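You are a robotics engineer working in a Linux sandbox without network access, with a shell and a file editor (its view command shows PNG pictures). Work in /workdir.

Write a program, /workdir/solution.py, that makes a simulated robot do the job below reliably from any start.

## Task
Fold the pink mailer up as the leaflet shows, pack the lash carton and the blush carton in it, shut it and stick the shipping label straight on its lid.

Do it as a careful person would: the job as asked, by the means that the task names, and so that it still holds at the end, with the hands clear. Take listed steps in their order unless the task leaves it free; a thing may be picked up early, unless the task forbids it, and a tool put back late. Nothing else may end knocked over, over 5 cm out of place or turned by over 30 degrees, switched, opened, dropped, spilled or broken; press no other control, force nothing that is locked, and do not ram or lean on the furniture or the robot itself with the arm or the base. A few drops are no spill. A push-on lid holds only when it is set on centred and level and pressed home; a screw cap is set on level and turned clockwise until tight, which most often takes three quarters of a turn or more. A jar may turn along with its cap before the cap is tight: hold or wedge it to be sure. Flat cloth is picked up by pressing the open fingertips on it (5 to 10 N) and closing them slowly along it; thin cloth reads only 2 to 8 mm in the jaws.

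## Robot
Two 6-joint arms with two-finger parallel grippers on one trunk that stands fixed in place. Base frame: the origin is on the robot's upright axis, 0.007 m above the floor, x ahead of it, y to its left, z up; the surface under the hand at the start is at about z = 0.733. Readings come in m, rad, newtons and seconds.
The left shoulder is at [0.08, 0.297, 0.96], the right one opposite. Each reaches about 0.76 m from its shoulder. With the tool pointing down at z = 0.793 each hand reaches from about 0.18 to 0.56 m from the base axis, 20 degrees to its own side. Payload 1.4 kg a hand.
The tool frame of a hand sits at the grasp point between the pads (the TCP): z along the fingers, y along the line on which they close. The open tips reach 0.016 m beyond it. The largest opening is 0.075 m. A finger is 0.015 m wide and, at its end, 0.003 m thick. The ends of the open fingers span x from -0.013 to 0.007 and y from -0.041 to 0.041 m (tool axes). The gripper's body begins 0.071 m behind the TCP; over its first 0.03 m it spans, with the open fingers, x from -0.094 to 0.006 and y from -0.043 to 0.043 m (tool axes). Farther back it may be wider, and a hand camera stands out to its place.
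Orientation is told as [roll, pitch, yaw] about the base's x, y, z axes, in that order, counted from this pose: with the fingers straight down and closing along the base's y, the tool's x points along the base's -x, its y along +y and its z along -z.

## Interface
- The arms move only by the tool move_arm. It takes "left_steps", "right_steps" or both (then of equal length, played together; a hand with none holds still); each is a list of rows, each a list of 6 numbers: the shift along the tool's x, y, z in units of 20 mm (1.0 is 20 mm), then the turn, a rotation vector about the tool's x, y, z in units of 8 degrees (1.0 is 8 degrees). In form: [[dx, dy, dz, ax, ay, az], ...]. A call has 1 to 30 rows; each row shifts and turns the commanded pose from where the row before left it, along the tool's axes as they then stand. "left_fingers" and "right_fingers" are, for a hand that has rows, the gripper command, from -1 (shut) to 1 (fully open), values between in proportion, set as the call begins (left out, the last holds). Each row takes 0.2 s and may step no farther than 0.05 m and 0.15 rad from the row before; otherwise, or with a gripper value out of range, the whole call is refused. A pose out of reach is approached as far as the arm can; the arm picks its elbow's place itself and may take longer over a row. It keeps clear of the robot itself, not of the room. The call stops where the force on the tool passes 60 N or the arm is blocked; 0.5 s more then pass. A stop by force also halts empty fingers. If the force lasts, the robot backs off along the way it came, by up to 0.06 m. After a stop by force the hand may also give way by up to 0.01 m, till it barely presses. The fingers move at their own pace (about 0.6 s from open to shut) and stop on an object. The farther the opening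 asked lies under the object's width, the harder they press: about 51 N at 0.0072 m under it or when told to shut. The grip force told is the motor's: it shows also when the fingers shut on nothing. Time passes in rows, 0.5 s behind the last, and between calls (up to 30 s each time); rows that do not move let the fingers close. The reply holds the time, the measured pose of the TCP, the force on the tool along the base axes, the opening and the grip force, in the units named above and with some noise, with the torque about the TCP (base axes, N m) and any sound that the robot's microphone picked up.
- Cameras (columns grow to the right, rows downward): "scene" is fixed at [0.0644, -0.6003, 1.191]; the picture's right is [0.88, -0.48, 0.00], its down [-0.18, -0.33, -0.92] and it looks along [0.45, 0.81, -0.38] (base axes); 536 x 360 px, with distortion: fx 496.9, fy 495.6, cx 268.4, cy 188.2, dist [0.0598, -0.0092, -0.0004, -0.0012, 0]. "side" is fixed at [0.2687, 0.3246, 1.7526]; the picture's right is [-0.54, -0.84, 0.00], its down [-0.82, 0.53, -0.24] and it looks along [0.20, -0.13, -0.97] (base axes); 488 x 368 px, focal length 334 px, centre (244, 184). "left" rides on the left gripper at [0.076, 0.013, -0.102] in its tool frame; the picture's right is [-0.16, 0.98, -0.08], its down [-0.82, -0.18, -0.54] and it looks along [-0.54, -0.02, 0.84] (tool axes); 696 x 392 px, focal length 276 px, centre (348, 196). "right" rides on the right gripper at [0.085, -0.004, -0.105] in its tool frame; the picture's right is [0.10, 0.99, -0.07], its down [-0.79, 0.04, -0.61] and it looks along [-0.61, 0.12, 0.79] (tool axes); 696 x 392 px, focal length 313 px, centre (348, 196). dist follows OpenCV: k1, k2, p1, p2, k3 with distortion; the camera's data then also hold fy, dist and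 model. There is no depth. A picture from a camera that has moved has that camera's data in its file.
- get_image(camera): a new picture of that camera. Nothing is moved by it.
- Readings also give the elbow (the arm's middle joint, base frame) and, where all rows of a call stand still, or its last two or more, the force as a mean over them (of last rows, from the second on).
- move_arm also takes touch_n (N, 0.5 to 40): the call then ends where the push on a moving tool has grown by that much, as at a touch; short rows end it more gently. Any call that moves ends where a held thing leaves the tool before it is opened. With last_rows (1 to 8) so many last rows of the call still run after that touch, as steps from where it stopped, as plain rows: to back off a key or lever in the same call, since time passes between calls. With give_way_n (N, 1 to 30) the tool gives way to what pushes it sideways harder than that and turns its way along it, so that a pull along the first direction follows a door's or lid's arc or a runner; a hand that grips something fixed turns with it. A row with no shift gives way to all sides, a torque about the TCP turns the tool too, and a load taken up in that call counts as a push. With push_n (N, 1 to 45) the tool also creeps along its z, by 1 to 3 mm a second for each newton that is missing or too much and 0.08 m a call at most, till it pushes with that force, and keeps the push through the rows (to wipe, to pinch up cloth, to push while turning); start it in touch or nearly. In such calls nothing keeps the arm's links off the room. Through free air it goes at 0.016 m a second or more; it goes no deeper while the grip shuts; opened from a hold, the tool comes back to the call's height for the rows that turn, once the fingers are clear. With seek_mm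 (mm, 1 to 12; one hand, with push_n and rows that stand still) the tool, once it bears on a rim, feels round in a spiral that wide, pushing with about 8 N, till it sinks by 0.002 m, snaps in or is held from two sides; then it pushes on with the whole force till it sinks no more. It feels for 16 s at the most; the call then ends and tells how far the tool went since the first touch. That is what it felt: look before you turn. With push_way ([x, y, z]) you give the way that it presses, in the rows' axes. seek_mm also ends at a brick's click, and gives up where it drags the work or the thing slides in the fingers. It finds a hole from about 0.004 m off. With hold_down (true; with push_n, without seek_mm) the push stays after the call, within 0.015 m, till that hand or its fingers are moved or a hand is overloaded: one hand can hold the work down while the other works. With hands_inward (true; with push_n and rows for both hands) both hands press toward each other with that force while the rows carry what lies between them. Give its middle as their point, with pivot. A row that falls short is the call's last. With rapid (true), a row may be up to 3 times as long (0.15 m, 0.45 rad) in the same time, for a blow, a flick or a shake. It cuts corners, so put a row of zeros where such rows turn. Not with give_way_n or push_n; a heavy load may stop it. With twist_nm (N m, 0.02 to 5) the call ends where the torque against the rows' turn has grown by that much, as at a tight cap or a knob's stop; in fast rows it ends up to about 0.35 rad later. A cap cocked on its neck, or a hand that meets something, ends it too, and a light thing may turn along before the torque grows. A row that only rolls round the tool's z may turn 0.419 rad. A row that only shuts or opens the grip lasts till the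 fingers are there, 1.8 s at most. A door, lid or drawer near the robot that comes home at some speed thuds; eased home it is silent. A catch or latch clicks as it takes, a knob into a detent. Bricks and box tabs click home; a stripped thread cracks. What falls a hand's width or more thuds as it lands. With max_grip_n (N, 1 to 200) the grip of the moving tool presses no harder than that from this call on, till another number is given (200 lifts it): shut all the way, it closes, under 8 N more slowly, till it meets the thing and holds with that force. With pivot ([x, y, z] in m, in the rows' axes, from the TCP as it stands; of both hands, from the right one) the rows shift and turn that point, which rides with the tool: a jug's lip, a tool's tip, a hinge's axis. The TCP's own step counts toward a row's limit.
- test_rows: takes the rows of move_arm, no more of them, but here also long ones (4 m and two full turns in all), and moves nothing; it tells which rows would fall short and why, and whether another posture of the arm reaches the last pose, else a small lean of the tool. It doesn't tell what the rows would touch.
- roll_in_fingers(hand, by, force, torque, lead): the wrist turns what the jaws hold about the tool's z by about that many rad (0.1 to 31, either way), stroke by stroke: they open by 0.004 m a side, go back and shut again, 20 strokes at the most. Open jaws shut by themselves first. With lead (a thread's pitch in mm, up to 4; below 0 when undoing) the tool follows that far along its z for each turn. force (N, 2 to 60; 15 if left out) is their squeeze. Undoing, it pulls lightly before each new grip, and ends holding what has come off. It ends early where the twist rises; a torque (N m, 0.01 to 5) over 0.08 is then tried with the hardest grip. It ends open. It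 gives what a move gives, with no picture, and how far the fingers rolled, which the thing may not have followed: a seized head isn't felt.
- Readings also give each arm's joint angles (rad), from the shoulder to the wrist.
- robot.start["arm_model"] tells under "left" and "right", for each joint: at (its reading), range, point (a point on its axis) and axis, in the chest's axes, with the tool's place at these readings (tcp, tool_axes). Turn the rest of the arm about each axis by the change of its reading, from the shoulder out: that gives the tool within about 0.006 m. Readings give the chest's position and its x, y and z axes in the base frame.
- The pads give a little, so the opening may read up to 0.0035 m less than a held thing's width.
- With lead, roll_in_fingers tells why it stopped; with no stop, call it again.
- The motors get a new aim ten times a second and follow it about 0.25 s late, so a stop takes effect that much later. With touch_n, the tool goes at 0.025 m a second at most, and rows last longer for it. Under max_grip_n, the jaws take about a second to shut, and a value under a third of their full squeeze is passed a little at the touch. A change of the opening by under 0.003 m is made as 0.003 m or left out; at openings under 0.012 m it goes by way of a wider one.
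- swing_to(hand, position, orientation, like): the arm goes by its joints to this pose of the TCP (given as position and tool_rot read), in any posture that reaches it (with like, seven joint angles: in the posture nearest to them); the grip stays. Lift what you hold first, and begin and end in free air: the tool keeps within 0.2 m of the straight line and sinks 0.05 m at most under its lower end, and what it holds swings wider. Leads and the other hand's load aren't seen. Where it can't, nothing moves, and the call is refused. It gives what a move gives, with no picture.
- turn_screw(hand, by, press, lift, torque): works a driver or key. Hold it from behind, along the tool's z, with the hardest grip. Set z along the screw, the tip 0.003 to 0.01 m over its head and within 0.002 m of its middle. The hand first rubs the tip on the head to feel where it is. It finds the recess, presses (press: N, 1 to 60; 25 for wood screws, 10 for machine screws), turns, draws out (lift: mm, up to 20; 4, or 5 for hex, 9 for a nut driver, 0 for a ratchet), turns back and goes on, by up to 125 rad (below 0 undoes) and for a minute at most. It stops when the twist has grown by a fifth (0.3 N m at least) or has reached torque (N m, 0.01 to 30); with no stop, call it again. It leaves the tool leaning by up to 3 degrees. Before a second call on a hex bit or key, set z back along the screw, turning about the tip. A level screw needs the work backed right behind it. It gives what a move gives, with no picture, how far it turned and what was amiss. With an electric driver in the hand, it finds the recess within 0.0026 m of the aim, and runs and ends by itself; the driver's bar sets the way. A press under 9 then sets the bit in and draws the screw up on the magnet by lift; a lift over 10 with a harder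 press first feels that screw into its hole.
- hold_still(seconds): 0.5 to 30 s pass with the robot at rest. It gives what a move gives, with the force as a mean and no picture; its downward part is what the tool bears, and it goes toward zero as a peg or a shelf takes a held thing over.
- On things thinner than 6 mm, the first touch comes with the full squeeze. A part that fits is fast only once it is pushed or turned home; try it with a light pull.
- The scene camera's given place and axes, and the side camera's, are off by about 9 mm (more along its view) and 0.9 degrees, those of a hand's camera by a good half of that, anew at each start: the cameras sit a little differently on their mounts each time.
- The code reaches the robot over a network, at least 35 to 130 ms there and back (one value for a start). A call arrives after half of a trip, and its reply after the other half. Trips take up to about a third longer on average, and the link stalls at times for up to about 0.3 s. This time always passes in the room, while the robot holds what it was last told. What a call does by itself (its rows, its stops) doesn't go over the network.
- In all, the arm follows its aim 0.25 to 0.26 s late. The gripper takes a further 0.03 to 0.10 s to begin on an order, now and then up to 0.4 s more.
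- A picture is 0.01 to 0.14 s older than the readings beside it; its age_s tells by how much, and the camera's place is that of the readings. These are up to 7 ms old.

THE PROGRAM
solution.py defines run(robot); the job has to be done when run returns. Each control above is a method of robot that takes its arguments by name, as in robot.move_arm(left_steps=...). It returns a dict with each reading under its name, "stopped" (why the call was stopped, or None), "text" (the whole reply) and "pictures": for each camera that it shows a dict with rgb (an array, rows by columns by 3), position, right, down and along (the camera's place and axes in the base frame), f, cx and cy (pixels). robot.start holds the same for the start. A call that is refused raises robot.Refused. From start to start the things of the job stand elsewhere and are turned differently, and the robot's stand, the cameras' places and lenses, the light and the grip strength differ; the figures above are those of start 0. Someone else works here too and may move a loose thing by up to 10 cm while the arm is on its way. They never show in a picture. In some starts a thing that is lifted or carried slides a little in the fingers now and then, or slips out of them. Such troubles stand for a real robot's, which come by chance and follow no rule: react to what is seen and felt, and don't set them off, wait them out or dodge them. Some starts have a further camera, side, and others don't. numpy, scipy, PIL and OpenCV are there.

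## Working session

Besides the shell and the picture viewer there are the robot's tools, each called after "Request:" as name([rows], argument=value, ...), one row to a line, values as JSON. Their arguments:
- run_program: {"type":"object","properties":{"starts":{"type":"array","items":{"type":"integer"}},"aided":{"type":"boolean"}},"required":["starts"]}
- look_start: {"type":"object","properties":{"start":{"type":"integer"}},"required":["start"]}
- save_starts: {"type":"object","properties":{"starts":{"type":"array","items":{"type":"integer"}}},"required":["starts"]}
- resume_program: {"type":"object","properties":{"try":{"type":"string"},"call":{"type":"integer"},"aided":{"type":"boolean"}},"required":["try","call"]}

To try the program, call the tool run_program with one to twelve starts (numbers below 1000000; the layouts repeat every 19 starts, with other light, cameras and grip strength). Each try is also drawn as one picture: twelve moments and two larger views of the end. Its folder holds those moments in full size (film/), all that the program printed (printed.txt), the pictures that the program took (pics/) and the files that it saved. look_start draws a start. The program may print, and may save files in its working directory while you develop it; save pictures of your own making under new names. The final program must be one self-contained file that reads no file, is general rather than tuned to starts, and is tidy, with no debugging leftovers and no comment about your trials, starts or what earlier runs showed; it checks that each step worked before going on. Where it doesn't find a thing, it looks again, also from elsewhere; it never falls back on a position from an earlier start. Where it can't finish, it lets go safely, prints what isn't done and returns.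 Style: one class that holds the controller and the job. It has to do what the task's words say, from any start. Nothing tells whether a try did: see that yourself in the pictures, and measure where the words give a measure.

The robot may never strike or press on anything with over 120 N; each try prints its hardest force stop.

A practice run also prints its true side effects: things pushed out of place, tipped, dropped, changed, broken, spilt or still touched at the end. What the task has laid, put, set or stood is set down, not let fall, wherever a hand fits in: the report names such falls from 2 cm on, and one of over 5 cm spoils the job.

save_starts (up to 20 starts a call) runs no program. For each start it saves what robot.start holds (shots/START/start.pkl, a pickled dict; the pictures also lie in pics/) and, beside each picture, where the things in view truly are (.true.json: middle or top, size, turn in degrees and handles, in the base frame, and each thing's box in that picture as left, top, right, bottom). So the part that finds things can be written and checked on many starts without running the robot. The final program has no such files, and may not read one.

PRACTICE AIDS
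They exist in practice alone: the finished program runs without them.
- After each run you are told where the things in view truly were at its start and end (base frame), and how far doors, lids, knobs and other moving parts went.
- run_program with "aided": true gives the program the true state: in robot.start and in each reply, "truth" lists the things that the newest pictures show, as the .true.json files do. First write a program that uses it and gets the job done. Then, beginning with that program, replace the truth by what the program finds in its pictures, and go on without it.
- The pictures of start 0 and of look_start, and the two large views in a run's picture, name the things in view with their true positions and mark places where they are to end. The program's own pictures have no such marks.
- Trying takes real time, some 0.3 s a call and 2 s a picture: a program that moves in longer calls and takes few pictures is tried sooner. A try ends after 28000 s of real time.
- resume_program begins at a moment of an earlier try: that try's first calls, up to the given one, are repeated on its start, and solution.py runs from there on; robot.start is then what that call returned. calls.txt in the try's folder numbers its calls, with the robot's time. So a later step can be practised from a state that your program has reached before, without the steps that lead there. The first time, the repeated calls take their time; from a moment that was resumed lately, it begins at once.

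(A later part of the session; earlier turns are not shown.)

```bash
cd /workdir && cat >> tk.py <<'E'
def F(self):
    def point(lid, up=0, press=0, draw=0):
        place = carry(self.panel("lid", lid=lid), (-O('fx',54), 119.4+O('fr',66), 0)) + [0, 0, up-O('rz',0)]
        return self.near("right", place, slant(45, O('fh',-25)), (-1, 0, 0), (0, -draw, -press))
    f=self.force; hz,hp=O('hz',40),O('hp',24); hy=-57.3+(63-hz)*np.tan(hp*DEG); lz=O('lz',0); w0=O('w0',60)
    self.move(speed=60, left=[self.horn(hy+4, hz-lz, hp, (0, f, -O('hd',1.5)))] * 2, right=[self.behind(push=0.9 * f)])
    self.move(left=[self.horn(hy, hz-lz, hp,width=w0)], right=[self.behind()],fingers={'left':w0}); wm(self,'hooked')
    self.go("right", [self.behind(y=84), self.behind(-70, 80, 135), point(55, 35)], 0, speed=200)
    self.go("right", [point(58, 3)], speed=60)
    for press in range(int(O('p0',6)),26,2):
        slid=self.lag('right')@self.box[:3,1]
        self.go("right", [point(min(56+press,O('lmax',70)), 0, press, O('dr',.45)*press+O('kp',.25)*min(slid,20))], speed=60)
        if carry(invert(self.panel("lid", lid=O('lok',74))), self.place_of("right")+[0,0,O('rz',0)])[2] > -10: break
    wm(self, f"in{press}"); snap(self, "L", 1.5)
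    w=O('w',46); h=lambda y,z,p,b=0:self.horn(y,z-lz,p,(0,b,0),width=w)
    self.move(fingers={"left": w}, speed=60, left=[h(O('y1',-55), O('z1',64), O('p1',44),O('b1',0))], right=[point(O('l2',71), 0, O('pr2',6), O('d2',1))]); wm(self, "turn"); snap(self, "L", 1.5)
    self.move(speed=60, left=[h(O('y2',-61),O('z2',68),O('p2',56),O('b2',0)), h(O('y3',-75),O('z3',74),O('p2',56),O('b3',0)), h(O('y4',-95),O('z4',80),O('p2',56))], right=[point(O('l3',73), 0, O('pr3',8), O('d3',-1)),point(O('l4',75), 0, O('pr4',11), O('d4',-2))]); wm(self, "out"); snap(self, "L", 1.5)
    self.move(left=[self.shifted("left", (-60, -10, 30)), self.stand_by("left")], right=[point(85, 0, 8)])
    self.go("right", [point(85), point(85, 40)]); wm(self, "shut")
def wm(j,tag):
    r=j.robot.rep; A=dict(zip(r.names,r.d.qpos[r.q]/DEG)); B=r.frame('floor'); W=B@pose((0,-56.5,1.35)); L=invert(W)@r.frame('left')@pose(TIP); y=L[:3,1]*np.sign(L[1,1]); lag=lambda h:(j.box[:3,:3].T@j.lag(h)).round()+0
    s=f"[] {tag} horn{(L[:3,3]+j.opening('left')/2*y).round()} p{np.arctan2(L[1,2],-L[2,2])/DEG:.0f} lag{lag('left')} r{lag('right')} box{(invert(j.box)@B)[:3,3].round()+0} l={A['lid']:.0f} tf={A['tuck']:.0f}"
    dprint(re.sub(r'\[ +','[',re.sub(r'\.? +',' ',s)).replace('.]',']'),*[f'{k}:{v:.0f}' for k,v in r.touch.items() if 'G' in k]); r.touch={}
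E
cat >> sw3case.py <<'E'
_case=case
def case(i):
    if i<200: return _case(i)
    r=np.random.default_rng(1000+i); U=lambda a,b:round(r.uniform(a,b),2)
    c=dict(n=9,nokeep=1,fails=1,seed=i,noise=.8,err=2.5,muf=U(.3,1.),mu=U(1.,2.4),muc=U(.25,.6),mut=U(.15,.5),crease=U(.6,1.1),lz=U(0,4),rz=U(-1,4))
    return c
E
rm -f /tmp/hk_*; export STEP=0.45; time python3 sw3.py F hk=5 i0=200 N=24 v=1;  python3 sw3.py F hk=5 i0=200 N=3 v=3 | cut -c1-130
```

```text
202 BAD lift12 0.33 1.48 0.27 0.22 1.03 over -3,47 80 14,45 off 14,44 seen 14,44 hooked 10,44 in6 17,43 turn 16,43 out 22,43 shut 14,43 
203 OK  lift23 0.34 1.84 0.43 0.49 0.87 over -3,47 80 86,46 off 46,46 seen 46,46 hooked 51,116 in18 85,103 turn 97,99 out 98,104 shut 69,103 
204 BAD lift0 0.78 1.22 0.55 0.3 1.06 over -3,47 80 86,46 off 45,46 seen 45,46 hooked 52,114 in12 69,114 turn 72,121 out 56,73 shut 46,63 
205 BAD lift0 0.86 1.18 0.52 0.2 1.01 over -3,47 80 86,46 off 46,46 seen 45,46 hooked 56,114 in16 69,113 turn 73,122 out 58,99 shut 45,54 
214 OK  lift9 0.97 2.15 0.39 0.21 0.92 over -3,47 80 86,45 off 46,45 seen 46,45 hooked 54,110 in16 73,112 turn 78,119 out 86,123 shut 92,87 
215 BAD lift15 0.33 1.55 0.3 0.16 0.68 over -3,47 80 16,45 off 16,45 seen 16,44 hooked 9,47 in6 18,46 turn 25,46 out 27,46 shut 12,44 
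216 BAD lift1 0.36 2.18 0.52 0.36 1.07 over -3,47 80 85,46 off 44,46 seen 44,46 hooked 53,114 in8 67,114 turn 69,120 out 42,71 shut 32,68 
                             ok 19/24 lift>5:6 >15:1 mean 4.3 | shift 38 max 125 yaw 11.7 max 65 ghost 4 max 99 bent 13 peak 124 max 133
[] hooked horn[50 12 39] p24 lag[1 3 1] r[-1 1 -1] box[-2 1 0] l=56 tf=113
[] in14 horn[50 10 38] p25 lag[1 0 0] r[0 -4 6] box[-1 0 0] l=72 tf=112
[] turn horn[48 14 46] p41 lag[-5 -7 -14] r[-3 -24 -2] box[-5 -19 0] l=79 tf=120
[] out horn[47 -1 65] p54 lag[-8 0 -12] r[2 -14 -10] box[-7 -36 0] l=88 tf=92
[] shut horn[-215 99 146] p8 lag[0 2 1] r[0 0 -4] box[-4 -29 0] l=92 tf=87
 PEAK128
200 OK  lift3 0.7 1.13 0.49 0.21 0.76 hooked 56,113 in14 72,112 turn 79,120 out 88,92 shut 92,87 
[] hooked horn[50 9 46] p25 lag[0 7 3] r[0 1 -2] box[-4 3 0] l=56 tf=110
[] in6 horn[50 9 46] p26 lag[1 6 3] r[0 -9 -5] box[-3 3 0] l=74 tf=112
[] turn horn[49 11 50] p40 lag[-4 -6 -13] r[-5 -26 0] box[-7 -19 0] l=78 tf=117
[] out horn[51 -33 81] p56 lag[2 2 -1] r[2 0 -13] box[-4 -9 0] l=93 tf=87
[] shut horn[-217 69 150] p9 lag[0 2 1] r[1 -1 -5] box[-4 -9 0] l=92 tf=87
 PEAK119
201 OK  lift0 0.61 1.28 0.34 0.29 0.86 hooked 56,110 in6 74,112 turn 78,117 out 93,87 shut 92,87 
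[] hooked horn[47 13 36] p24 lag[-3 4 -3] r[-1 -1 1] box[-4 -2 0] l=10 tf=44
[] in6 horn[58 53 36] p29 lag[1 -5 -3] r[7 -1 -10] box[-9 -38 0] l=17 tf=43
[] turn horn[66 33 43] p42 lag[6 2 -17] r[7 28 -15] box[-9 -23 1] l=16 tf=43
[] out horn[73 24 56] p53 lag[26 49 -15] r[14 47 -31] box[3 -15 4] l=22 tf=43
[] shut horn[-135 18 156] p17 lag[0 0 0] r[-1 0 -1] box[-40 24 0] l=14 tf=43
 PEAK92
202 BAD lift12 0.33 1.48 0.27 0.22 1.03 hooked 10,44 in6 17,43 turn 16,43 out 22,43 shut 14,43 
                             ok 2/3 lift>5:1 >15:0 mean 5.0 | shift 28 max 43 yaw 18.8 max 55 ghost 0 max 0 bent 0 peak 113 max 12
real	0m56.788s
user	1m51.008s
sys	0m0.212s
```

```bash
cd /workdir && export STEP=0.45; sed -i 's/^                st=. .\.join(f.{m\[1\]} {m\[2\]},{m\[3\]}. for m in re.finditer(r.\\\] (\\w+) \.\* l=/                if re.search(r"hooked.* l=(-?\\d|[12]\\d) ",t): continue\n&/; s/{X\[:,0\].sum():.0f}\/{N}/{X[:,0].sum():.0f}\/{len(X)}/' sw3.py; time python3 sw3.py F hk=5 i0=200 N=48 hz=40, hz=45, hz=49, hz=52, hz=49,hd=0 hz=49,p1=34 hz=49,hp=32
```

```text
hz=40,                       ok 40/45 lift>5:9 >15:1 mean 3.2 | shift 34 max 74 yaw 5.8 max 39 ghost 0 max 0 bent 14 peak 127 max 134
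hz=45,                       ok 42/45 lift>5:3 >15:0 mean 1.6 | shift 27 max 66 yaw 3.7 max 36 ghost 0 max 0 bent 0 peak 124 max 134
hz=49,                       ok 44/45 lift>5:3 >15:0 mean 1.0 | shift 20 max 43 yaw 2.5 max 37 ghost 0 max 0 bent 0 peak 121 max 132
hz=52,                       ok 45/45 lift>5:0 >15:0 mean 0.5 | shift 15 max 36 yaw 1.1 max 4 ghost 0 max 0 bent 0 peak 119 max 130
hz=49,hd=0                   ok 45/45 lift>5:0 >15:0 mean 0.5 | shift 16 max 41 yaw 1.1 max 3 ghost 0 max 0 bent 0 peak 120 max 131
hz=49,p1=34                  ok 44/45 lift>5:3 >15:0 mean 1.1 | shift 19 max 43 yaw 2.4 max 37 ghost 0 max 0 bent 0 peak 121 max 132
hz=49,hp=32                  ok 40/45 lift>5:4 >15:0 mean 1.6 | shift 27 max 54 yaw 4.1 max 41 ghost 0 max 0 bent 0 peak 123 max 132
real	7m41.699s
user	15m6.269s
sys	0m1.512s
```

```bash
cd /workdir && export STEP=0.45; time python3 sw3.py F hk=5 i0=200 N=48 v=1 hz=52,hd=0 hz=55,hd=0 hz=58,hd=0 hz=55,hd=1 hz=52,hd=0,hp=18 hz=52,hd=0,hp=18,lok=72 hz=52,hd=0,hp=18,y3=-72,z3=79,y4=-88,z4=92 hz=52,hd=0,hp=18,y1=-52,z1=62,b1=1,d2=1.5 | cut -c1-170
```

```text
hz=52,hd=0                   ok 45/45 lift>5:1 >15:0 mean 0.5 | shift 12 max 27 yaw 1.2 max 4 ghost 0 max 0 bent 0 peak 118 max 127
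hz=55,hd=0                   ok 45/45 lift>5:1 >15:0 mean 0.5 | shift 11 max 28 yaw 1.1 max 4 ghost 0 max 0 bent 0 peak 117 max 127
hz=58,hd=0                   ok 45/45 lift>5:0 >15:0 mean 0.3 | shift 10 max 37 yaw 1.0 max 3 ghost 0 max 0 bent 0 peak 117 max 127
hz=55,hd=1                   ok 45/45 lift>5:0 >15:0 mean 0.4 | shift 12 max 28 yaw 1.1 max 3 ghost 0 max 0 bent 0 peak 118 max 127
hz=52,hd=0,hp=18             ok 45/45 lift>5:0 >15:0 mean 0.4 | shift 11 max 30 yaw 1.1 max 4 ghost 0 max 0 bent 0 peak 118 max 127
hz=52,hd=0,hp=18,lok=72      ok 45/45 lift>5:0 >15:0 mean 0.4 | shift 11 max 30 yaw 1.1 max 4 ghost 0 max 0 bent 0 peak 118 max 127
hz=52,hd=0,hp=18,y3=-72,z3=79,y4=-88,z4=92 ok 45/45 lift>5:0 >15:0 mean 0.4 | shift 9 max 21 yaw 1.1 max 3 ghost 0 max 0 bent 0 peak 118 max 127
hz=52,hd=0,hp=18,y1=-52,z1=62,b1=1,d2=1.5 ok 45/45 lift>5:0 >15:0 mean 0.4 | shift 11 max 34 yaw 1.2 max 4 ghost 0 max 0 bent 0 peak 118 max 131
real	6m35.934s
user	13m0.540s
sys	0m1.295s
```

```bash
cd /workdir && python3 - <<'E'
from ed import sub
sub('f_lid','''        self.move(speed=60, left=[self.horn(-43, 40, 24, (0, force, -1.5))] * 2, right=[self.behind(push=0.9 * force)])
        self.move(left=[self.horn(-47, 40, 24)], right=[self.behind()]);''','''        self.move(speed=60, left=[self.horn(-49, 51, 20, (0, force, 0))], right=[self.behind(push=0.9 * force)])
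        self.move(left=[self.horn(-53, 51, 20)], right=[self.behind()]);''')
sub('f_lid','''left=[horn(-61, 68, 56), horn(-75, 74, 56), horn(-95, 80, 56)],''','''left=[horn(-61, 68, 56), horn(-72, 78, 56), horn(-90, 90, 56)],''')
sub('f_lid','''which ends between it and the front wall."""''','''whose very tip ends between it and the front wall."""''')
sub('h_job','''            self.locate(SIDE, {"lid": 43, "tuck": self.angles["tuck"]})
''','''            self.locate(SIDE, {"lid": 43, "tuck": self.angles["tuck"]})
            require(self.angles["lid"] >= 30, "the lid did not stay half shut")
''')
E
./b.sh 99; export STEP=0.45; python3 sw2.py v=1 N=48 i0=200 err=4;  python3 sw2.py v=1 N=32 i0=100;  STEP=0 python3 sw2.py v=1 N=32 i0=0 err=4; grep -h "\] off l.*tf=" runs/14[34]*/out.txt runs/139*/out.txt | grep -oE " l=[0-9]+" | sort | uniq -c | tr '\n' ' '
```

```text
201 BAD lift1 muf=0.61 mu=1.28 muc=0.34 mut=0.29 crease=0.86 hooked 49,99 in16 77,38 turn 82,37 out 87,31 shut 63,41
202 BAD lift2 muf=0.33 mu=1.48 muc=0.27 mut=0.22 crease=1.03 
215 BAD lift0 muf=0.33 mu=1.55 muc=0.3 mut=0.16 crease=0.68 
219 OK  lift5 muf=0.74 mu=1.62 muc=0.43 mut=0.26 crease=0.78 hooked 48,123 in16 78,113 turn 80,120 out 92,87 shut 92,88
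240 BAD lift0 muf=0.34 mu=2.34 muc=0.45 mut=0.22 crease=0.83 
['v=1', 'N=48', 'i0=200', 'err=4'] ok 44 / 48 lift>5: 1 >15: 0 mean 1.1 xy [435.  32.] [9. 6.] yaw sd 1.7 ghost 0
106 OK  lift5 muf=0.41 mu=1.34 muc=0.39 mut=0.81 crease=0.98 hooked 48,106 in16 72,109 turn 77,111 out 92,87 shut 92,87
115 OK  lift6 muf=0.3 mu=1.27 muc=0.37 mut=0.86 crease=0.97 hooked 42,104 in16 78,107 turn 82,108 out 93,87 shut 92,87
['v=1', 'N=32', 'i0=100'] ok 32 / 32 lift>5: 2 >15: 0 mean 1.1 xy [437.  34.] [5. 2.] yaw sd 1.1 ghost 0
13 OK  lift8 muf=1.04 mu=1.04 muc=0.67 mut=0.54 crease=1.06 hooked 47,105 turn 80,111 out 93,87 shut 92,87
23 BAD lift0 muf=0.42 mu=0.63 muc=0.44 mut=0.28 crease=1.14 hooked 56,83 turn 78,40 out 87,38 shut 53,39
27 BAD lift0 muf=0.6 mu=0.71 muc=0.31 mut=0.23 crease=1.19 hooked 56,88 in16 73,38 turn 79,39 out 87,39 shut 59,40
30 BAD lift1 muf=0.73 mu=0.92 muc=0.73 mut=0.62 crease=1.24 hooked 50,104 turn 83,99 out 93,86 shut 93,87
['v=1', 'N=32', 'i0=0', 'err=4'] ok 29 / 32 lift>5: 1 >15: 0 mean 1.2 xy [441.  34.] [7. 5.] yaw sd 3.1 ghost 0
      2  l=42       2  l=43       8  l=44      14  l=45       9  l=46 
```

```bash
cd /workdir && cat > t117.py <<'E'
import sys,re,numpy as np,multiprocessing as mp
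from sw2 import one
if __name__=='__main__':
    o={a.split('=')[0]:float(a.split('=')[1]) for a in sys.argv[2:] if '=' in a}; I=[int(a) for a in sys.argv[2:] if '=' not in a] or range(int(o.pop('i0')),int(o.pop('i1')))
    with mp.Pool(2) as p:
        for i,c,t,*_ in p.imap(one,[(i,o) for i in I]):
            r=np.random.default_rng(i); e=r.normal(0,c['err'],3)
            for l in t.splitlines():
                if re.search(sys.argv[1],l): print(i,e.round(),re.sub(r' +',' ',re.sub(r'(lbe|lfe|liw|low|lwt|rbe|rfe|riw|row|rwt|bw|fw|llw|rlw)=[-0-9]+ |F\[[^]]*\] w[0-9.]+|^\[[^]]*\]','',l))[:150])
E
STEP=0 python3 t117.py "bend 112|hooked" 23 27 30 201 err=4;  python3 t117.py "over|80 |off" 202 215 240 err=4; grep -h "\] hooked" runs/144*/out.txt runs/143*/out.txt | grep -oE "hooked l\[[^]]*\]" | tr '\n' ' '
```

```text
23 [ 2.  1. -0.]  bend 112 3.1 l[-1 -4 1] r[ 1 3 -1] box[-2 12 0] -0 l=48 tf=94 | R.tip>back:1 L.fing>tuck:5 R.fin>right_outer:1
23 [ 2.  1. -0.]  bend 112 3.4 l[-1 2 -1] r[ 1 3 -1] box[-2 12 0] -0 l=54 tf=97 | R.tip>back:1 L.fing>tuck:5 R.fin>right_outer:1
23 [ 2.  1. -0.]  bend 112 3.2 l[0 7 5] r[ 1 3 -1] box[-2 12 0] -0 l=57 tf=98 | R.tip>back:1 L.fing>tuck:4 R.fin>right_outer:1
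23 [ 2.  1. -0.]  hooked l[ 0 -3 -2] r[1 6 0] box[-2 15 0] -1 l=56 tf=83 | R.tip>back:2 L.fing>tuck:4 R.fin>right_outer:3 L.tip>front:1 L.fin>tuck:2
27 [5. 3. 4.]  bend 112 3.7 l[ 0 -2 1] r[ 1 5 -1] box[-3 9 0] -1 l=44 tf=97 | FEED:2 R.tip>back:3 R.fing>back:2 L.fing>tuck:5
27 [5. 3. 4.]  bend 112 3.9 l[1 6 2] r[ 1 5 -1] box[-2 9 0] -1 l=48 tf=101 | FEED:2 R.tip>back:3 R.fing>back:2 L.fing>tuck:5 R.fin>right_outer:1 L.tip>front:3
27 [5. 3. 4.]  bend 112 3.4 l[2 7 8] r[ 2 5 -1] box[-2 9 0] -1 l=53 tf=98 | FEED:2 L.tip>front:3 R.tip>back:2 R.fing>back:2 L.fing>tuck:4 R.fin>right_outer:1
27 [5. 3. 4.]  hooked l[ 2 -1 1] r[2 6 0] box[-1 11 0] -1 l=56 tf=88 | FEED:2 L.tip>front:2 R.tip>back:2 R.fing>back:1 L.fing>tuck:3 R.fin>right_outer:2 L.fin>tuck:
30 [ 6.  3. -4.]  bend 112 3.5 l[-1 -2 1] r[ 0 0 -1] box[-3 1 1] 0 tilt1 l=41 tf=101 | FEED:13 R.fing>back:1 R.fin>back:2 L.fing>tuck:5 R.fin>right_outer:0
30 [ 6.  3. -4.]  bend 112 3.6 l[-1 5 1] r[ 0 0 -1] box[-3 1 0] -0 l=46 tf=105 | FEED:13 R.fing>back:1 R.fin>back:2 L.fing>tuck:5 R.fin>right_outer:1
30 [ 6.  3. -4.]  bend 112 3.2 l[ 0 10 7] r[ 0 0 -1] box[-3 1 0] -0 l=49 tf=106 | FEED:14 R.fing>back:1 R.fin>back:0 L.fing>tuck:4 R.tip>back:0
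30 [ 6.  3. -4.]  hooked l[0 7 3] r[ 0 0 -1] box[-3 1 0] -0 l=50 tf=104 | FEED:14 R.tip>back:0 R.fing>back:1 L.fing>tuck:4 R.fin>right_outer:0 L.pad>front:4
201 [ 8. -2. -8.]  bend 112 2.7 l[-2 1 0] r[ 0 0 -1] box[-4 3 0] -0 l=41 tf=99 | FEED:12 R.tip>back:1 R.fing>back:1 L.fing>tuck:4 R.fin>right_outer:0
201 [ 8. -2. -8.]  bend 112 2.7 l[-2 6 0] r[ 0 0 -1] box[-4 3 0] -0 l=46 tf=102 | FEED:12 R.tip>back:1 R.fing>back:1 L.fing>tuck:4
201 [ 8. -2. -8.]  bend 112 2.2 l[ 0 10 9] r[ 1 1 -1] box[-3 4 0] 0 l=49 tf=101 | FEED:12 R.tip>back:0 R.fing>back:1 L.fing>tuck:3 R.fin>right_outer:2 L.pad>front:4
201 [ 8. -2. -8.]  hooked l[1 9 6] r[ 1 2 -1] box[-3 5 0] 0 l=49 tf=99 | FEED:12 L.pad>front:3 R.fing>back:1 L.fing>tuck:2 R.fin>right_outer:2
202 [ 7. -3. -4.]  over l[2 1 1] box[ 0 -0 0] -0 l=-3 tf=47 | 
202 [ 7. -3. -4.]  80 l[-5 -3 -5] box[ 21 -125 0] 26 l=14 tf=45 | L.tip>tuck:4 L.tip>lid:10
202 [ 7. -3. -4.]  off l[ 2 -1 -2] box[ 21 -125 0] 26 l=14 tf=45 | 
215 [ 1. -1. -1.]  over l[1 0 0] box[0 0 0] -0 l=-3 tf=47 | 
215 [ 1. -1. -1.]  80 l[-5 -3 -5] box[ 19 -122 0] 30 l=16 tf=45 | L.tip>tuck:2 L.tip>lid:6 L.fin>lid:1
215 [ 1. -1. -1.]  off l[ 2 -1 -2] box[ 19 -122 0] 30 l=16 tf=45 | 
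240 [ 2. -1.  4.]  over l[2 0 0] box[ 0 -0 0] -0 l=-3 tf=47 | 
240 [ 2. -1.  4.]  80 l[-5 -2 -5] box[ 19 -123 0] 25 l=21 tf=44 | L.tip>tuck:2 L.tip>lid:5
240 [ 2. -1.  4.]  off l[ 2 -1 -2] box[ 19 -123 0] 25 l=21 tf=44 | L.tip>lid:0
hooked l[1 2 1] hooked l[-2 4 2] hooked l[-4 6 2] hooked l[-6 5 0] hooked l[ 0 -3 -4] hooked l[ 2 -1 0] hooked l[ 2 -1 1] hooked l[ 2 -2 -1] hooked l[ 3 1 -1] hooked l[1 3 0] hooked l[2 2 1] hooked l[0 1 1] hooked l[0 2 0] hooked l[ 1 2 -2] hooked l[ 0 0 -2] hooked l[2 2 0] hooked l[ 0 2 -1] hooked l[3 4 3] hooked l[2 2 1] hooked l[1 1 0] hooked l[2 3 0] hooked l[3 4 1] hooked l[4 3 3] hooked l[ 3 1 -1] hooked l[ 1 -1 -1] hooked l[1 1 0] hooked l[1 1 0] hooked l[-2 1 -2] hooked l[ 0 0 -2] hooked l[ 1 1 -2] hooked l[-1 0 -5] 
```

```bash
cd /workdir && python3 - <<'E'
from ed import sub
sub('f_lid','''        self.move(speed=60, left=[self.horn(-49, 51, 20, (0, force, 0))], right=[self.behind(push=0.9 * force)])
        self.move(left=[self.horn(-53, 51, 20)], right=[self.behind()]);''','''
        # Too shallow a finger slips out and too deep a one gets clamped, so each attempt has its own depth.
        z = (50, 45, 54, 48)[self.tries]
        self.move(speed=60, left=[self.horn(-44, z, 20, (0, force, 0))] * 2, right=[self.behind(push=force)])
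        self.move(left=[self.horn(-52, z, 20)], right=[self.behind()]);''')
sub('h_job','''        for tries in range(4):
            try:
                if tries and self.places:''','''        for tries in range(4):
            self.tries = tries
            try:
                if tries and self.places:''')
sub('b_core','''        self.clicked = False  # whether a click has been heard since a side was begun
''','''        self.clicked = False  # whether a click has been heard since a side was begun
        self.tries = 0  # how often the present stage has been tried before
''')
E
sed -i "s/j.__dict__.setdefault('adrift',set());/j.__dict__.setdefault('adrift',set()); j.__dict__.setdefault('tries',0);/" dev/devlib.py
./b.sh 99; export STEP=0.45; python3 sw2.py v=1 N=48 i0=200 err=4;  python3 sw2.py v=1 N=32 i0=100;  STEP=0 python3 sw2.py v=1 N=32 i0=0 err=4
```

```text
201 BAD lift1 muf=0.61 mu=1.28 muc=0.34 mut=0.29 crease=0.86 hooked 49,99 in16 78,38 turn 82,36 out 87,31 shut 63,41
202 BAD lift2 muf=0.33 mu=1.48 muc=0.27 mut=0.22 crease=1.03 
203 OK  lift19 muf=0.34 mu=1.84 muc=0.43 mut=0.49 crease=0.87 hooked 46,112 turn 95,105 out 98,108 shut 93,86
215 BAD lift0 muf=0.33 mu=1.55 muc=0.3 mut=0.16 crease=0.68 
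219 OK  lift6 muf=0.74 mu=1.62 muc=0.43 mut=0.26 crease=0.78 hooked 48,124 in16 77,113 turn 80,121 out 92,87 shut 92,88
235 OK  lift9 muf=0.42 mu=1.26 muc=0.4 mut=0.44 crease=1.01 hooked 45,101 in16 67,107 turn 77,105 out 93,87 shut 92,87
240 BAD lift0 muf=0.34 mu=2.34 muc=0.45 mut=0.22 crease=0.83 
['v=1', 'N=48', 'i0=200', 'err=4'] ok 44 / 48 lift>5: 3 >15: 1 mean 1.6 xy [433.  33.] [10.  8.] yaw sd 2.3 ghost 0
115 OK  lift7 muf=0.3 mu=1.27 muc=0.37 mut=0.86 crease=0.97 hooked 42,105 in16 75,108 turn 82,111 out 93,87 shut 92,87
123 OK  lift7 muf=0.95 mu=2.23 muc=0.47 mut=0.32 crease=0.54 hooked 53,111 turn 81,120 out 88,131 shut 93,87
['v=1', 'N=32', 'i0=100'] ok 32 / 32 lift>5: 2 >15: 0 mean 1.2 xy [434.  35.] [6. 2.] yaw sd 1.2 ghost 0
13 OK  lift8 muf=1.04 mu=1.04 muc=0.67 mut=0.54 crease=1.06 hooked 47,107 turn 79,113 out 93,86 shut 92,87
23 BAD lift0 muf=0.42 mu=0.63 muc=0.44 mut=0.28 crease=1.14 hooked 56,83 turn 77,39 out 87,38 shut 52,39
26 BAD lift3 muf=0.69 mu=1.32 muc=0.48 mut=0.27 crease=0.97 hooked 46,116 turn 68,125 out 41,73 shut 34,69
27 BAD lift0 muf=0.6 mu=0.71 muc=0.31 mut=0.23 crease=1.19 hooked 57,88 in16 73,38 turn 80,38 out 87,39 shut 59,40
30 BAD lift2 muf=0.73 mu=0.92 muc=0.73 mut=0.62 crease=1.24 hooked 51,105 in18 79,102 turn 79,104 out 93,86 shut 93,87
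['v=1', 'N=32', 'i0=0', 'err=4'] ok 28 / 32 lift>5: 1 >15: 0 mean 1.2 xy [441.  34.] [6. 2.] yaw sd 1.6 ghost 0
```

```bash
cd /workdir && python3 - <<'E'
from ed import sub
sub('f_lid','''        z = (50, 45, 54, 48)[self.tries]
        self.move(speed=60, left=[self.horn(-44, z, 20, (0, force, 0))] * 2, right=[self.behind(push=force)])
        self.move(left=[self.horn(-52, z, 20)], right=[self.behind()]);''','''        z = (52, 46, 55, 49)[self.tries]
        self.move(speed=60, left=[self.horn(-48, z, 20, (0, force, 0))], right=[self.behind(push=0.9 * force)])
        self.move(left=[self.horn(-53, z, 20)], right=[self.behind()]);''')
E
./b.sh 99; rm -rf runs/144_start10{42,51,52,54,56,58,62}/{log.pkl,pics}
```

```text
(no output)
```

Request:
run_program(starts=[1036,1040,1053,1057,1060,1063,1064,1065,1066,1067,1068,1069], aided=true)

```text
start 1036: the program ran to its end; ended at 783 s after 577 calls; force stops 0; side effects: none; picture: runs/145_start1036/film.png
truly, at the start (base frame, m): pink mailer middle [0.301, 0.164, 0.749], turned -108.0 degrees; lash carton middle [0.575, 0.371, 0.756], turned 18.0 degrees; pink mailer inside top [0.305, 0.163, 0.751], turned -108.0 degrees; blush carton middle [0.356, 0.461, 0.757], turned -146.0 degrees; shipping label middle [0.512, -0.244, 0.823], turned -78.0 degrees; pink mailer right inner wall middle [0.239, -0.025, 0.749], turned to 0.0 degrees (shut 90.0, open 0.0); pink mailer right wall top middle [0.25, 0.007, 0.749], turned to 0.0 degrees (shut 90.0, open 0.0); pink mailer left outer wall middle [0.341, 0.288, 0.749], turned to -0.0 degrees (shut 90.0, open 0.0); pink mailer left front ear middle [0.256, 0.305, 0.749], turned to -0.0 degrees (shut 90.0, open 0.0); pink mailer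 right outer wall middle [0.26, 0.04, 0.749], turned to -0.0 degrees (shut 90.0, open 0.0); pink mailer left wall top middle [0.352, 0.321, 0.749], turned to 0.0 degrees (shut 90.0, open 0.0); pink mailer right back ear middle [0.346, 0.023, 0.749], turned to 0.0 degrees (shut 90.0, open 0.0); pink mailer left inner wall middle [0.363, 0.353, 0.749], turned to 0.0 degrees (shut 90.0, open 0.0); pink mailer left back ear middle [0.42, 0.251, 0.749], turned to 0.0 degrees (shut 90.0, open 0.0); pink mailer right front ear middle [0.181, 0.077, 0.749], turned to -0.0 degrees (shut 90.0, open 0.0); pink mailer front wall middle [0.217, 0.191, 0.749], turned to 0.0 degrees (shut 90.0, open 0.0)
truly, at the end (base frame, m): shipping label middle [0.46, 0.047, 0.812], turned -86.0 degrees; pink mailer left wall top middle [0.455, 0.136, 0.812], turned to 88.2 degrees (shut 90.0, open 0.0); pink mailer right wall top middle [0.467, -0.054, 0.813], turned to 85.1 degrees (shut 90.0, open 0.0); pink mailer left outer wall middle [0.455, 0.139, 0.781], turned to 89.6 degrees (shut 90.0, open 0.0); pink mailer right outer wall middle [0.467, -0.057, 0.781], turned to 89.6 degrees (shut 90.0, open 0.0); pink mailer left inner wall middle [0.455, 0.132, 0.782], turned to 91.1 degrees (shut 90.0, open 0.0); pink mailer right lid wing middle [0.468, -0.046, 0.787], turned to 89.1 degrees (shut 90.0, open 0.0); pink mailer right inner wall middle [0.467, -0.05, 0.782], turned to 94.2 degrees (shut 90.0, open 0.0); label feeder middle [0.552, -0.235, 0.785], turned -78.0 degrees; pink mailer lid middle [0.462, 0.041, 0.81], turned to 91.5 degrees (shut 90.0, open 0.0); pink mailer front wall middle [0.404, 0.037, 0.781], turned to 89.4 degrees (shut 90.0, open 0.0); pink mailer tuck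 flap middle [0.407, 0.038, 0.78], turned to 88.1 degrees (shut 90.0, open 0.0); pink mailer back wall middle [0.517, 0.045, 0.781], turned to 90.9 degrees (shut 90.0, open 0.0); mailer leaflet middle [0.762, -0.002, 0.88], turned -88.0 degrees; wax strip box middle [0.799, 0.441, 0.821], turned -63.0 degrees
truly, parts that move: pink mailer right inner wall turns from 90 (shut) to 0 (open) degrees: 0 at the start, 0 to 109.6 on the way, 94.2 at the end; pink mailer right wall top turns from 90 (shut) to 0 (open) degrees: 0 at the start, 0 to 88.8 on the way, 85.1 at the end; pink mailer left outer wall turns from 90 (shut) to 0 (open) degrees: -0 at the start, -7.8 to 90.4 on the way, 89.6 at the end; pink mailer left front ear turns from 90 (shut) to 0 (open) degrees: -0 at the start, -0 to 157.6 on the way, 89.5 at the end; pink mailer right outer wall turns from 90 (shut) to 0 (open) degrees: -0 at the start, -2.8 to 90.4 on the way, 89.6 at the end; pink mailer left wall top turns from 90 (shut) to 0 (open) degrees: 0 at the start, 0 to 99 on the way, 88.2 at the end; pink mailer right back ear turns from 90 (shut) to 0 (open) degrees: 0 at the start, -15.6 to 145.7 on the way, 89.5 at the end; pink mailer left inner wall turns from 90 (shut) to 0 (open) degrees: 0 at the start, 0 to 104.1 on the way, 91.1 at the end

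start 1040: the program ran to its end; ended at 870 s after 608 calls; force stops 0; side effects: none; picture: runs/145_start1040/film.png
truly, at the start (base frame, m): pink mailer middle [0.401, 0.072, 0.741], turned -77.0 degrees; lash carton middle [0.481, 0.36, 0.748], turned -154.0 degrees; pink mailer inside top [0.405, 0.073, 0.742], turned -77.0 degrees; blush carton middle [0.652, 0.398, 0.748], turned 136.0 degrees; shipping label middle [0.524, -0.24, 0.815], turned -49.0 degrees; pink mailer right front ear middle [0.343, -0.064, 0.741], turned to -0.0 degrees (shut 90.0, open 0.0); pink mailer left inner wall middle [0.358, 0.267, 0.741], turned to 0.0 degrees (shut 90.0, open 0.0); pink mailer left wall top middle [0.366, 0.233, 0.741], turned to 0.0 degrees (shut 90.0, open 0.0); pink mailer left front ear middle [0.291, 0.171, 0.741], turned to -0.0 degrees (shut 90.0, open 0.0); pink mailer left outer wall middle [0.373, 0.199, 0.741], turned to -0.0 degrees (shut 90.0, open 0.0); pink mailer right outer wall middle [0.429, -0.055, 0.741], turned to -0.0 degrees (shut 90.0, open 0.0); pink mailer right wall top middle [0.437, -0.089, 0.741], turned to 0.0 degrees (shut 90.0, open 0.0); pink mailer front wall middle [0.316, 0.053, 0.741], turned to 0.0 degrees (shut 90.0, open 0.0); pink mailer right inner wall middle [0.444, -0.122, 0.741], turned to 0.0 degrees (shut 90.0, open 0.0); pink mailer left back ear middle [0.46, 0.208, 0.741], turned to 0.0 degrees (shut 90.0, open 0.0); pink mailer right back ear middle [0.512, -0.026, 0.741], turned to 0.0 degrees (shut 90.0, open 0.0)
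truly, at the end (base frame, m): shipping label middle [0.46, 0.073, 0.803], turned -76.0 degrees; pink mailer left wall top middle [0.441, 0.166, 0.804], turned to 87.0 degrees (shut 90.0, open 0.0); pink mailer right wall top middle [0.486, -0.019, 0.804], turned to 87.1 degrees (shut 90.0, open 0.0); pink mailer left outer wall middle [0.44, 0.17, 0.773], turned to 89.6 degrees (shut 90.0, open 0.0); pink mailer left inner wall middle [0.442, 0.163, 0.773], turned to 92.3 degrees (shut 90.0, open 0.0); pink mailer right outer wall middle [0.486, -0.022, 0.773], turned to 89.6 degrees (shut 90.0, open 0.0); pink mailer right lid wing middle [0.485, -0.011, 0.778], turned to 89.1 degrees (shut 90.0, open 0.0); pink mailer right inner wall middle [0.485, -0.015, 0.773], turned to 92.2 degrees (shut 90.0, open 0.0); label feeder middle [0.555, -0.213, 0.777], turned -48.0 degrees; pink mailer lid middle [0.464, 0.074, 0.802], turned to 91.4 degrees (shut 90.0, open 0.0); pink mailer front wall middle [0.408, 0.061, 0.772], turned to 89.3 degrees (shut 90.0, open 0.0); pink mailer tuck flap middle [0.411, 0.061, 0.771], turned to 88.2 degrees (shut 90.0, open 0.0); pink mailer back wall middle [0.518, 0.087, 0.773], turned to 91.0 degrees (shut 90.0, open 0.0); mailer leaflet middle [0.84, 0.108, 0.872], turned -96.0 degrees
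truly, parts that move: pink mailer right front ear turns from 90 (shut) to 0 (open) degrees: -0 at the start, -1.5 to 166.8 on the way, 89.5 at the end; pink mailer left inner wall turns from 90 (shut) to 0 (open) degrees: 0 at the start, 0 to 106.5 on the way, 92.3 at the end; pink mailer left wall top turns from 90 (shut) to 0 (open) degrees: 0 at the start, 0 to 99.2 on the way, 87 at the end; pink mailer left front ear turns from 90 (shut) to 0 (open) degrees: -0 at the start, -0 to 157.6 on the way, 89.5 at the end; pink mailer left outer wall turns from 90 (shut) to 0 (open) degrees: -0 at the start, -14.3 to 90.4 on the way, 89.6 at the end; pink mailer right outer wall turns from 90 (shut) to 0 (open) degrees: -0 at the start, -0.1 to 90.4 on the way, 89.6 at the end; pink mailer right wall top turns from 90 (shut) to 0 (open) degrees: 0 at the start, 0 to 96 on the way, 87.1 at the end; pink mailer front wall turns from 90 (shut) to 0 (open) degrees: 0 at the start, 0 to 119.2 on the way, 89.3 at the end

start 1053: the program ran to its end; ended at 817 s after 600 calls; force stops 0; side effects: none; picture: runs/145_start1053/film.png
truly, at the start (base frame, m): pink mailer middle [0.439, 0.029, 0.739], turned -67.0 degrees; lash carton middle [0.352, 0.321, 0.745], turned -5.0 degrees; pink mailer inside top [0.443, 0.03, 0.74], turned -67.0 degrees; blush carton middle [0.463, 0.28, 0.747], turned 39.0 degrees; shipping label middle [0.562, -0.421, 0.812], turned -58.0 degrees; pink mailer right front ear middle [0.407, -0.115, 0.739], turned to -0.0 degrees (shut 90.0, open 0.0); pink mailer front wall middle [0.359, -0.006, 0.739], turned to 0.0 degrees (shut 90.0, open 0.0); pink mailer left inner wall middle [0.361, 0.212, 0.739], turned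 to 0.0 degrees (shut 90.0, open 0.0); pink mailer left front ear middle [0.312, 0.105, 0.739], turned to -0.0 degrees (shut 90.0, open 0.0); pink mailer left wall top middle [0.374, 0.181, 0.739], turned to 0.0 degrees (shut 90.0, open 0.0); pink mailer left outer wall middle [0.388, 0.148, 0.739], turned to -0.0 degrees (shut 90.0, open 0.0); pink mailer right outer wall middle [0.49, -0.091, 0.739], turned to -0.0 degrees (shut 90.0, open 0.0); pink mailer right wall top middle [0.504, -0.123, 0.739], turned to 0.0 degrees (shut 90.0, open 0.0); pink mailer right inner wall middle [0.517, -0.154, 0.739], turned to 0.0 degrees (shut 90.0, open 0.0); pink mailer left back ear middle [0.472, 0.173, 0.739], turned to 0.0 degrees (shut 90.0, open 0.0); pink mailer right back ear middle [0.566, -0.047, 0.739], turned to 0.0 degrees (shut 90.0, open 0.0)
truly, at the end (base frame, m): shipping label middle [0.441, 0.013, 0.801], turned -91.0 degrees; pink mailer left wall top middle [0.445, 0.108, 0.802], turned to 86.2 degrees (shut 90.0, open 0.0); pink mailer right wall top middle [0.445, -0.082, 0.802], turned to 87.4 degrees (shut 90.0, open 0.0); pink mailer left outer wall middle [0.445, 0.112, 0.77], turned to 89.6 degrees (shut 90.0, open 0.0); pink mailer left inner wall middle [0.445, 0.105, 0.771], turned to 93.1 degrees (shut 90.0, open 0.0); pink mailer right outer wall middle [0.445, -0.085, 0.77], turned to 89.6 degrees (shut 90.0, open 0.0); pink mailer right lid wing middle [0.446, -0.074, 0.776], turned to 89.1 degrees (shut 90.0, open 0.0); pink mailer right inner wall middle [0.445, -0.078, 0.771], turned to 92.0 degrees (shut 90.0, open 0.0); pink mailer lid middle [0.445, 0.013, 0.799], turned to 91.4 degrees (shut 90.0, open 0.0); pink mailer front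 wall middle [0.388, 0.013, 0.77], turned to 89.4 degrees (shut 90.0, open 0.0); pink mailer tuck flap middle [0.391, 0.013, 0.769], turned to 88.1 degrees (shut 90.0, open 0.0); pink mailer back wall middle [0.501, 0.013, 0.77], turned to 91.0 degrees (shut 90.0, open 0.0); label feeder middle [0.596, -0.399, 0.775], turned -58.0 degrees
truly, parts that move: pink mailer right front ear turns from 90 (shut) to 0 (open) degrees: -0 at the start, -0 to 166.2 on the way, 89.5 at the end; pink mailer front wall turns from 90 (shut) to 0 (open) degrees: 0 at the start, 0 to 125.8 on the way, 89.4 at the end; pink mailer left inner wall turns from 90 (shut) to 0 (open) degrees: 0 at the start, 0 to 105.8 on the way, 93.1 at the end; pink mailer left front ear turns from 90 (shut) to 0 (open) degrees: -0 at the start, -0 to 159.9 on the way, 89.5 at the end; pink mailer left wall top turns from 90 (shut) to 0 (open) degrees: 0 at the start, 0 to 99.1 on the way, 86.2 at the end; pink mailer left outer wall turns from 90 (shut) to 0 (open) degrees: -0 at the start, -7.4 to 90.4 on the way, 89.6 at the end; pink mailer right outer wall turns from 90 (shut) to 0 (open) degrees: -0 at the start, -2.9 to 90.4 on the way, 89.6 at the end; pink mailer right wall top turns from 90 (shut) to 0 (open) degrees: 0 at the start, 0 to 97.7 on the way, 87.4 at the end

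start 1057: the program ran to its end; ended at 788 s after 576 calls; force stops 0; side effects: none; picture: runs/145_start1057/film.png
truly, at the start (base frame, m): pink mailer middle [0.431, -0.052, 0.739], turned -104.0 degrees; lash carton middle [0.59, 0.329, 0.746], turned -130.0 degrees; pink mailer inside top [0.435, -0.053, 0.741], turned -104.0 degrees; blush carton middle [0.572, 0.235, 0.747], turned -6.0 degrees; shipping label middle [0.515, -0.459, 0.813], turned -136.0 degrees; pink mailer right front ear middle [0.318, -0.147, 0.739], turned to -0.0 degrees (shut 90.0, open 0.0); pink mailer right outer wall middle [0.4, -0.178, 0.739], turned to -0.0 degrees (shut 90.0, open 0.0); pink mailer front wall middle [0.346, -0.031, 0.739], turned to 0.0 degrees (shut 90.0, open 0.0); pink mailer right wall top middle [0.391, -0.212, 0.739], turned to 0.0 degrees (shut 90.0, open 0.0); pink mailer right inner wall middle [0.383, -0.245, 0.739], turned to 0.0 degrees (shut 90.0, open 0.0); pink mailer right back ear middle [0.486, -0.19, 0.739], turned to 0.0 degrees (shut 90.0, open 0.0); pink mailer back wall middle [0.517, -0.074, 0.739], turned to -0.0 degrees (shut 90.0, open 0.0); pink mailer left front ear middle [0.377, 0.085, 0.739], turned to -0.0 degrees (shut 90.0, open 0.0); pink mailer left outer wall middle [0.463, 0.074, 0.739], turned to -0.0 degrees (shut 90.0, open 0.0); pink mailer right lid wing middle [0.574, -0.202, 0.739], turned to 0.0 degrees (shut 90.0, open 0.0); pink mailer left wall top middle [0.472, 0.108, 0.739], turned to 0.0 degrees (shut 90.0, open 0.0)
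truly, at the end (base frame, m): shipping label middle [0.436, 0.034, 0.802], turned -89.0 degrees; pink mailer left wall top middle [0.434, 0.126, 0.803], turned to 85.6 degrees (shut 90.0, open 0.0); pink mailer right wall top middle [0.438, -0.064, 0.803], turned to 85.6 degrees (shut 90.0, open 0.0); pink mailer left outer wall middle [0.434, 0.13, 0.771], turned to 89.6 degrees (shut 90.0, open 0.0); pink mailer right outer wall middle [0.438, -0.067, 0.771], turned to 89.6 degrees (shut 90.0, open 0.0); pink mailer right lid wing middle [0.439, -0.056, 0.777], turned to 89.1 degrees (shut 90.0, open 0.0); pink mailer left inner wall middle [0.434, 0.123, 0.772], turned to 93.8 degrees (shut 90.0, open 0.0); pink mailer right inner wall middle [0.438, -0.06, 0.772], turned to 93.7 degrees (shut 90.0, open 0.0); pink mailer lid middle [0.437, 0.031, 0.8], turned to 91.4 degrees (shut 90.0, open 0.0); pink mailer front wall middle [0.379, 0.03, 0.77], turned to 89.3 degrees (shut 90.0, open 0.0); pink mailer tuck flap middle [0.382, 0.03, 0.769], turned to 88.2 degrees (shut 90.0, open 0.0); pink mailer back wall middle [0.492, 0.032, 0.771], turned to 91.0 degrees (shut 90.0, open 0.0); label feeder middle [0.543, -0.488, 0.775], turned -136.0 degrees; mailer leaflet middle [0.855, -0.154, 0.87], turned -107.0 degrees
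truly, parts that move: pink mailer right front ear turns from 90 (shut) to 0 (open) degrees: -0 at the start, -1.4 to 171 on the way, 89.5 at the end; pink mailer right outer wall turns from 90 (shut) to 0 (open) degrees: -0 at the start, -1.4 to 90.4 on the way, 89.6 at the end; pink mailer front wall turns from 90 (shut) to 0 (open) degrees: 0 at the start, 0 to 118.1 on the way, 89.3 at the end; pink mailer right wall top turns from 90 (shut) to 0 (open) degrees: 0 at the start, 0 to 95.8 on the way, 85.6 at the end; pink mailer right inner wall turns from 90 (shut) to 0 (open) degrees: 0 at the start, 0 to 109.7 on the way, 93.7 at the end; pink mailer right back ear turns from 90 (shut) to 0 (open) degrees: 0 at the start, -44 to 162.3 on the way, 89.5 at the end; pink mailer back wall turns from 90 (shut) to 0 (open) degrees: -0 at the start, -0 to 162.1 on the way, 91 at the end; pink mailer left front ear turns from 90 (shut) to 0 (open) degrees: -0 at the start, -0 to 158.9 on the way, 89.5 at the end

start 1060: the program ran to its end; ended at 829 s after 589 calls; force stops 0; side effects: none; picture: runs/145_start1060/film.png
truly, at the start (base frame, m): pink mailer middle [0.354, 0.031, 0.743], turned -89.0 degrees; lash carton middle [0.266, 0.363, 0.75], turned 163.0 degrees; pink mailer inside top [0.358, 0.031, 0.745], turned -89.0 degrees; blush carton middle [0.383, 0.398, 0.751], turned -34.0 degrees; shipping label middle [0.498, -0.209, 0.817], turned -74.0 degrees; pink mailer left inner wall middle [0.35, 0.23, 0.743], turned to 0.0 degrees (shut 90.0, open 0.0); pink mailer left wall top middle [0.35, 0.196, 0.743], turned to 0.0 degrees (shut 90.0, open 0.0); pink mailer left outer wall middle [0.351, 0.161, 0.743], turned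 to -0.0 degrees (shut 90.0, open 0.0); pink mailer left front ear middle [0.265, 0.149, 0.743], turned to -0.0 degrees (shut 90.0, open 0.0); pink mailer left back ear middle [0.438, 0.153, 0.743], turned to 0.0 degrees (shut 90.0, open 0.0); pink mailer right front ear middle [0.27, -0.091, 0.743], turned to -0.0 degrees (shut 90.0, open 0.0); pink mailer front wall middle [0.267, 0.029, 0.743], turned to 0.0 degrees (shut 90.0, open 0.0); pink mailer right outer wall middle [0.357, -0.099, 0.743], turned to -0.0 degrees (shut 90.0, open 0.0); pink mailer right wall top middle [0.358, -0.133, 0.743], turned to 0.0 degrees (shut 90.0, open 0.0); pink mailer right inner wall middle [0.359, -0.168, 0.743], turned to 0.0 degrees (shut 90.0, open 0.0); pink mailer left lid wing middle [0.526, 0.146, 0.743], turned to 0.0 degrees (shut 90.0, open 0.0)
truly, at the end (base frame, m): shipping label middle [0.431, 0.081, 0.806], turned -90.0 degrees; pink mailer left wall top middle [0.431, 0.176, 0.806], turned to 86.4 degrees (shut 90.0, open 0.0); pink mailer right wall top middle [0.428, -0.014, 0.806], turned to 88.3 degrees (shut 90.0, open 0.0); pink mailer right outer wall middle [0.428, -0.018, 0.775], turned to 89.6 degrees (shut 90.0, open 0.0); pink mailer left outer wall middle [0.431, 0.179, 0.775], turned to 89.6 degrees (shut 90.0, open 0.0); pink mailer right lid wing middle [0.429, -0.007, 0.781], turned to 89.1 degrees (shut 90.0, open 0.0); pink mailer left inner wall middle [0.431, 0.172, 0.776], turned to 93.0 degrees (shut 90.0, open 0.0); pink mailer right inner wall middle [0.428, -0.011, 0.775], turned to 91.0 degrees (shut 90.0, open 0.0); label feeder middle [0.537, -0.198, 0.779], turned -74.0 degrees; pink mailer lid middle [0.43, 0.081, 0.804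], turned to 91.4 degrees (shut 90.0, open 0.0); pink mailer tuck flap middle [0.376, 0.082, 0.773], turned to 88.2 degrees (shut 90.0, open 0.0); pink mailer front wall middle [0.373, 0.082, 0.774], turned to 89.3 degrees (shut 90.0, open 0.0); pink mailer back wall middle [0.486, 0.08, 0.775], turned to 91.0 degrees (shut 90.0, open 0.0); mailer leaflet middle [0.785, 0.138, 0.874], turned -83.0 degrees; wax strip box middle [0.781, 0.522, 0.813], turned -91.0 degrees
truly, parts that move: pink mailer left inner wall turns from 90 (shut) to 0 (open) degrees: 0 at the start, -0.7 to 109 on the way, 93 at the end; pink mailer left wall top turns from 90 (shut) to 0 (open) degrees: 0 at the start, -0.6 to 98.1 on the way, 86.4 at the end; pink mailer left outer wall turns from 90 (shut) to 0 (open) degrees: -0 at the start, -8.1 to 90.4 on the way, 89.6 at the end; pink mailer left front ear turns from 90 (shut) to 0 (open) degrees: -0 at the start, -0 to 154.9 on the way, 89.5 at the end; pink mailer left back ear turns from 90 (shut) to 0 (open) degrees: 0 at the start, -78.8 to 170.4 on the way, 89.5 at the end; pink mailer right front ear turns from 90 (shut) to 0 (open) degrees: -0 at the start, -2.2 to 164.8 on the way, 89.5 at the end; pink mailer front wall turns from 90 (shut) to 0 (open) degrees: 0 at the start, 0 to 120.5 on the way, 89.3 at the end; pink mailer right outer wall turns from 90 (shut) to 0 (open) degrees: -0 at the start, -1.6 to 90.4 on the way, 89.6 at the end

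start 1063: the program ran to its end; ended at 858 s after 599 calls; force stops 0; side effects: none; picture: runs/145_start1063/film.png
truly, at the start (base frame, m): pink mailer middle [0.401, -0.124, 0.732], turned -99.0 degrees; lash carton middle [0.479, 0.153, 0.739], turned 37.0 degrees; pink mailer inside top [0.405, -0.125, 0.733], turned -99.0 degrees; blush carton middle [0.557, 0.27, 0.74], turned -18.0 degrees; shipping label middle [0.446, -0.536, 0.805], turned -91.0 degrees; pink mailer left front ear middle [0.334, 0.008, 0.732], turned to -0.0 degrees (shut 90.0, open 0.0); pink mailer left inner wall middle [0.432, 0.073, 0.732], turned to 0.0 degrees (shut 90.0, open 0.0); pink mailer left wall top middle [0.427, 0.039, 0.732], turned to 0.0 degrees (shut 90.0, open 0.0); pink mailer left outer wall middle [0.421, 0.004, 0.732], turned to -0.0 degrees (shut 90.0, open 0.0); pink mailer front wall middle [0.314, -0.11, 0.732], turned to 0.0 degrees (shut 90.0, open 0.0); pink mailer left back ear middle [0.505, -0.019, 0.732], turned to 0.0 degrees (shut 90.0, open 0.0); pink mailer right front ear middle [0.296, -0.229, 0.732], turned to -0.0 degrees (shut 90.0, open 0.0); pink mailer right outer wall middle [0.38, -0.252, 0.732], turned to -0.0 degrees (shut 90.0, open 0.0); pink mailer right wall top middle [0.375, -0.287, 0.732], turned to 0.0 degrees (shut 90.0, open 0.0); pink mailer right inner wall middle [0.369, -0.321, 0.732], turned to 0.0 degrees (shut 90.0, open 0.0); pink mailer back wall middle [0.488, -0.138, 0.732], turned to -0.0 degrees (shut 90.0, open 0.0)
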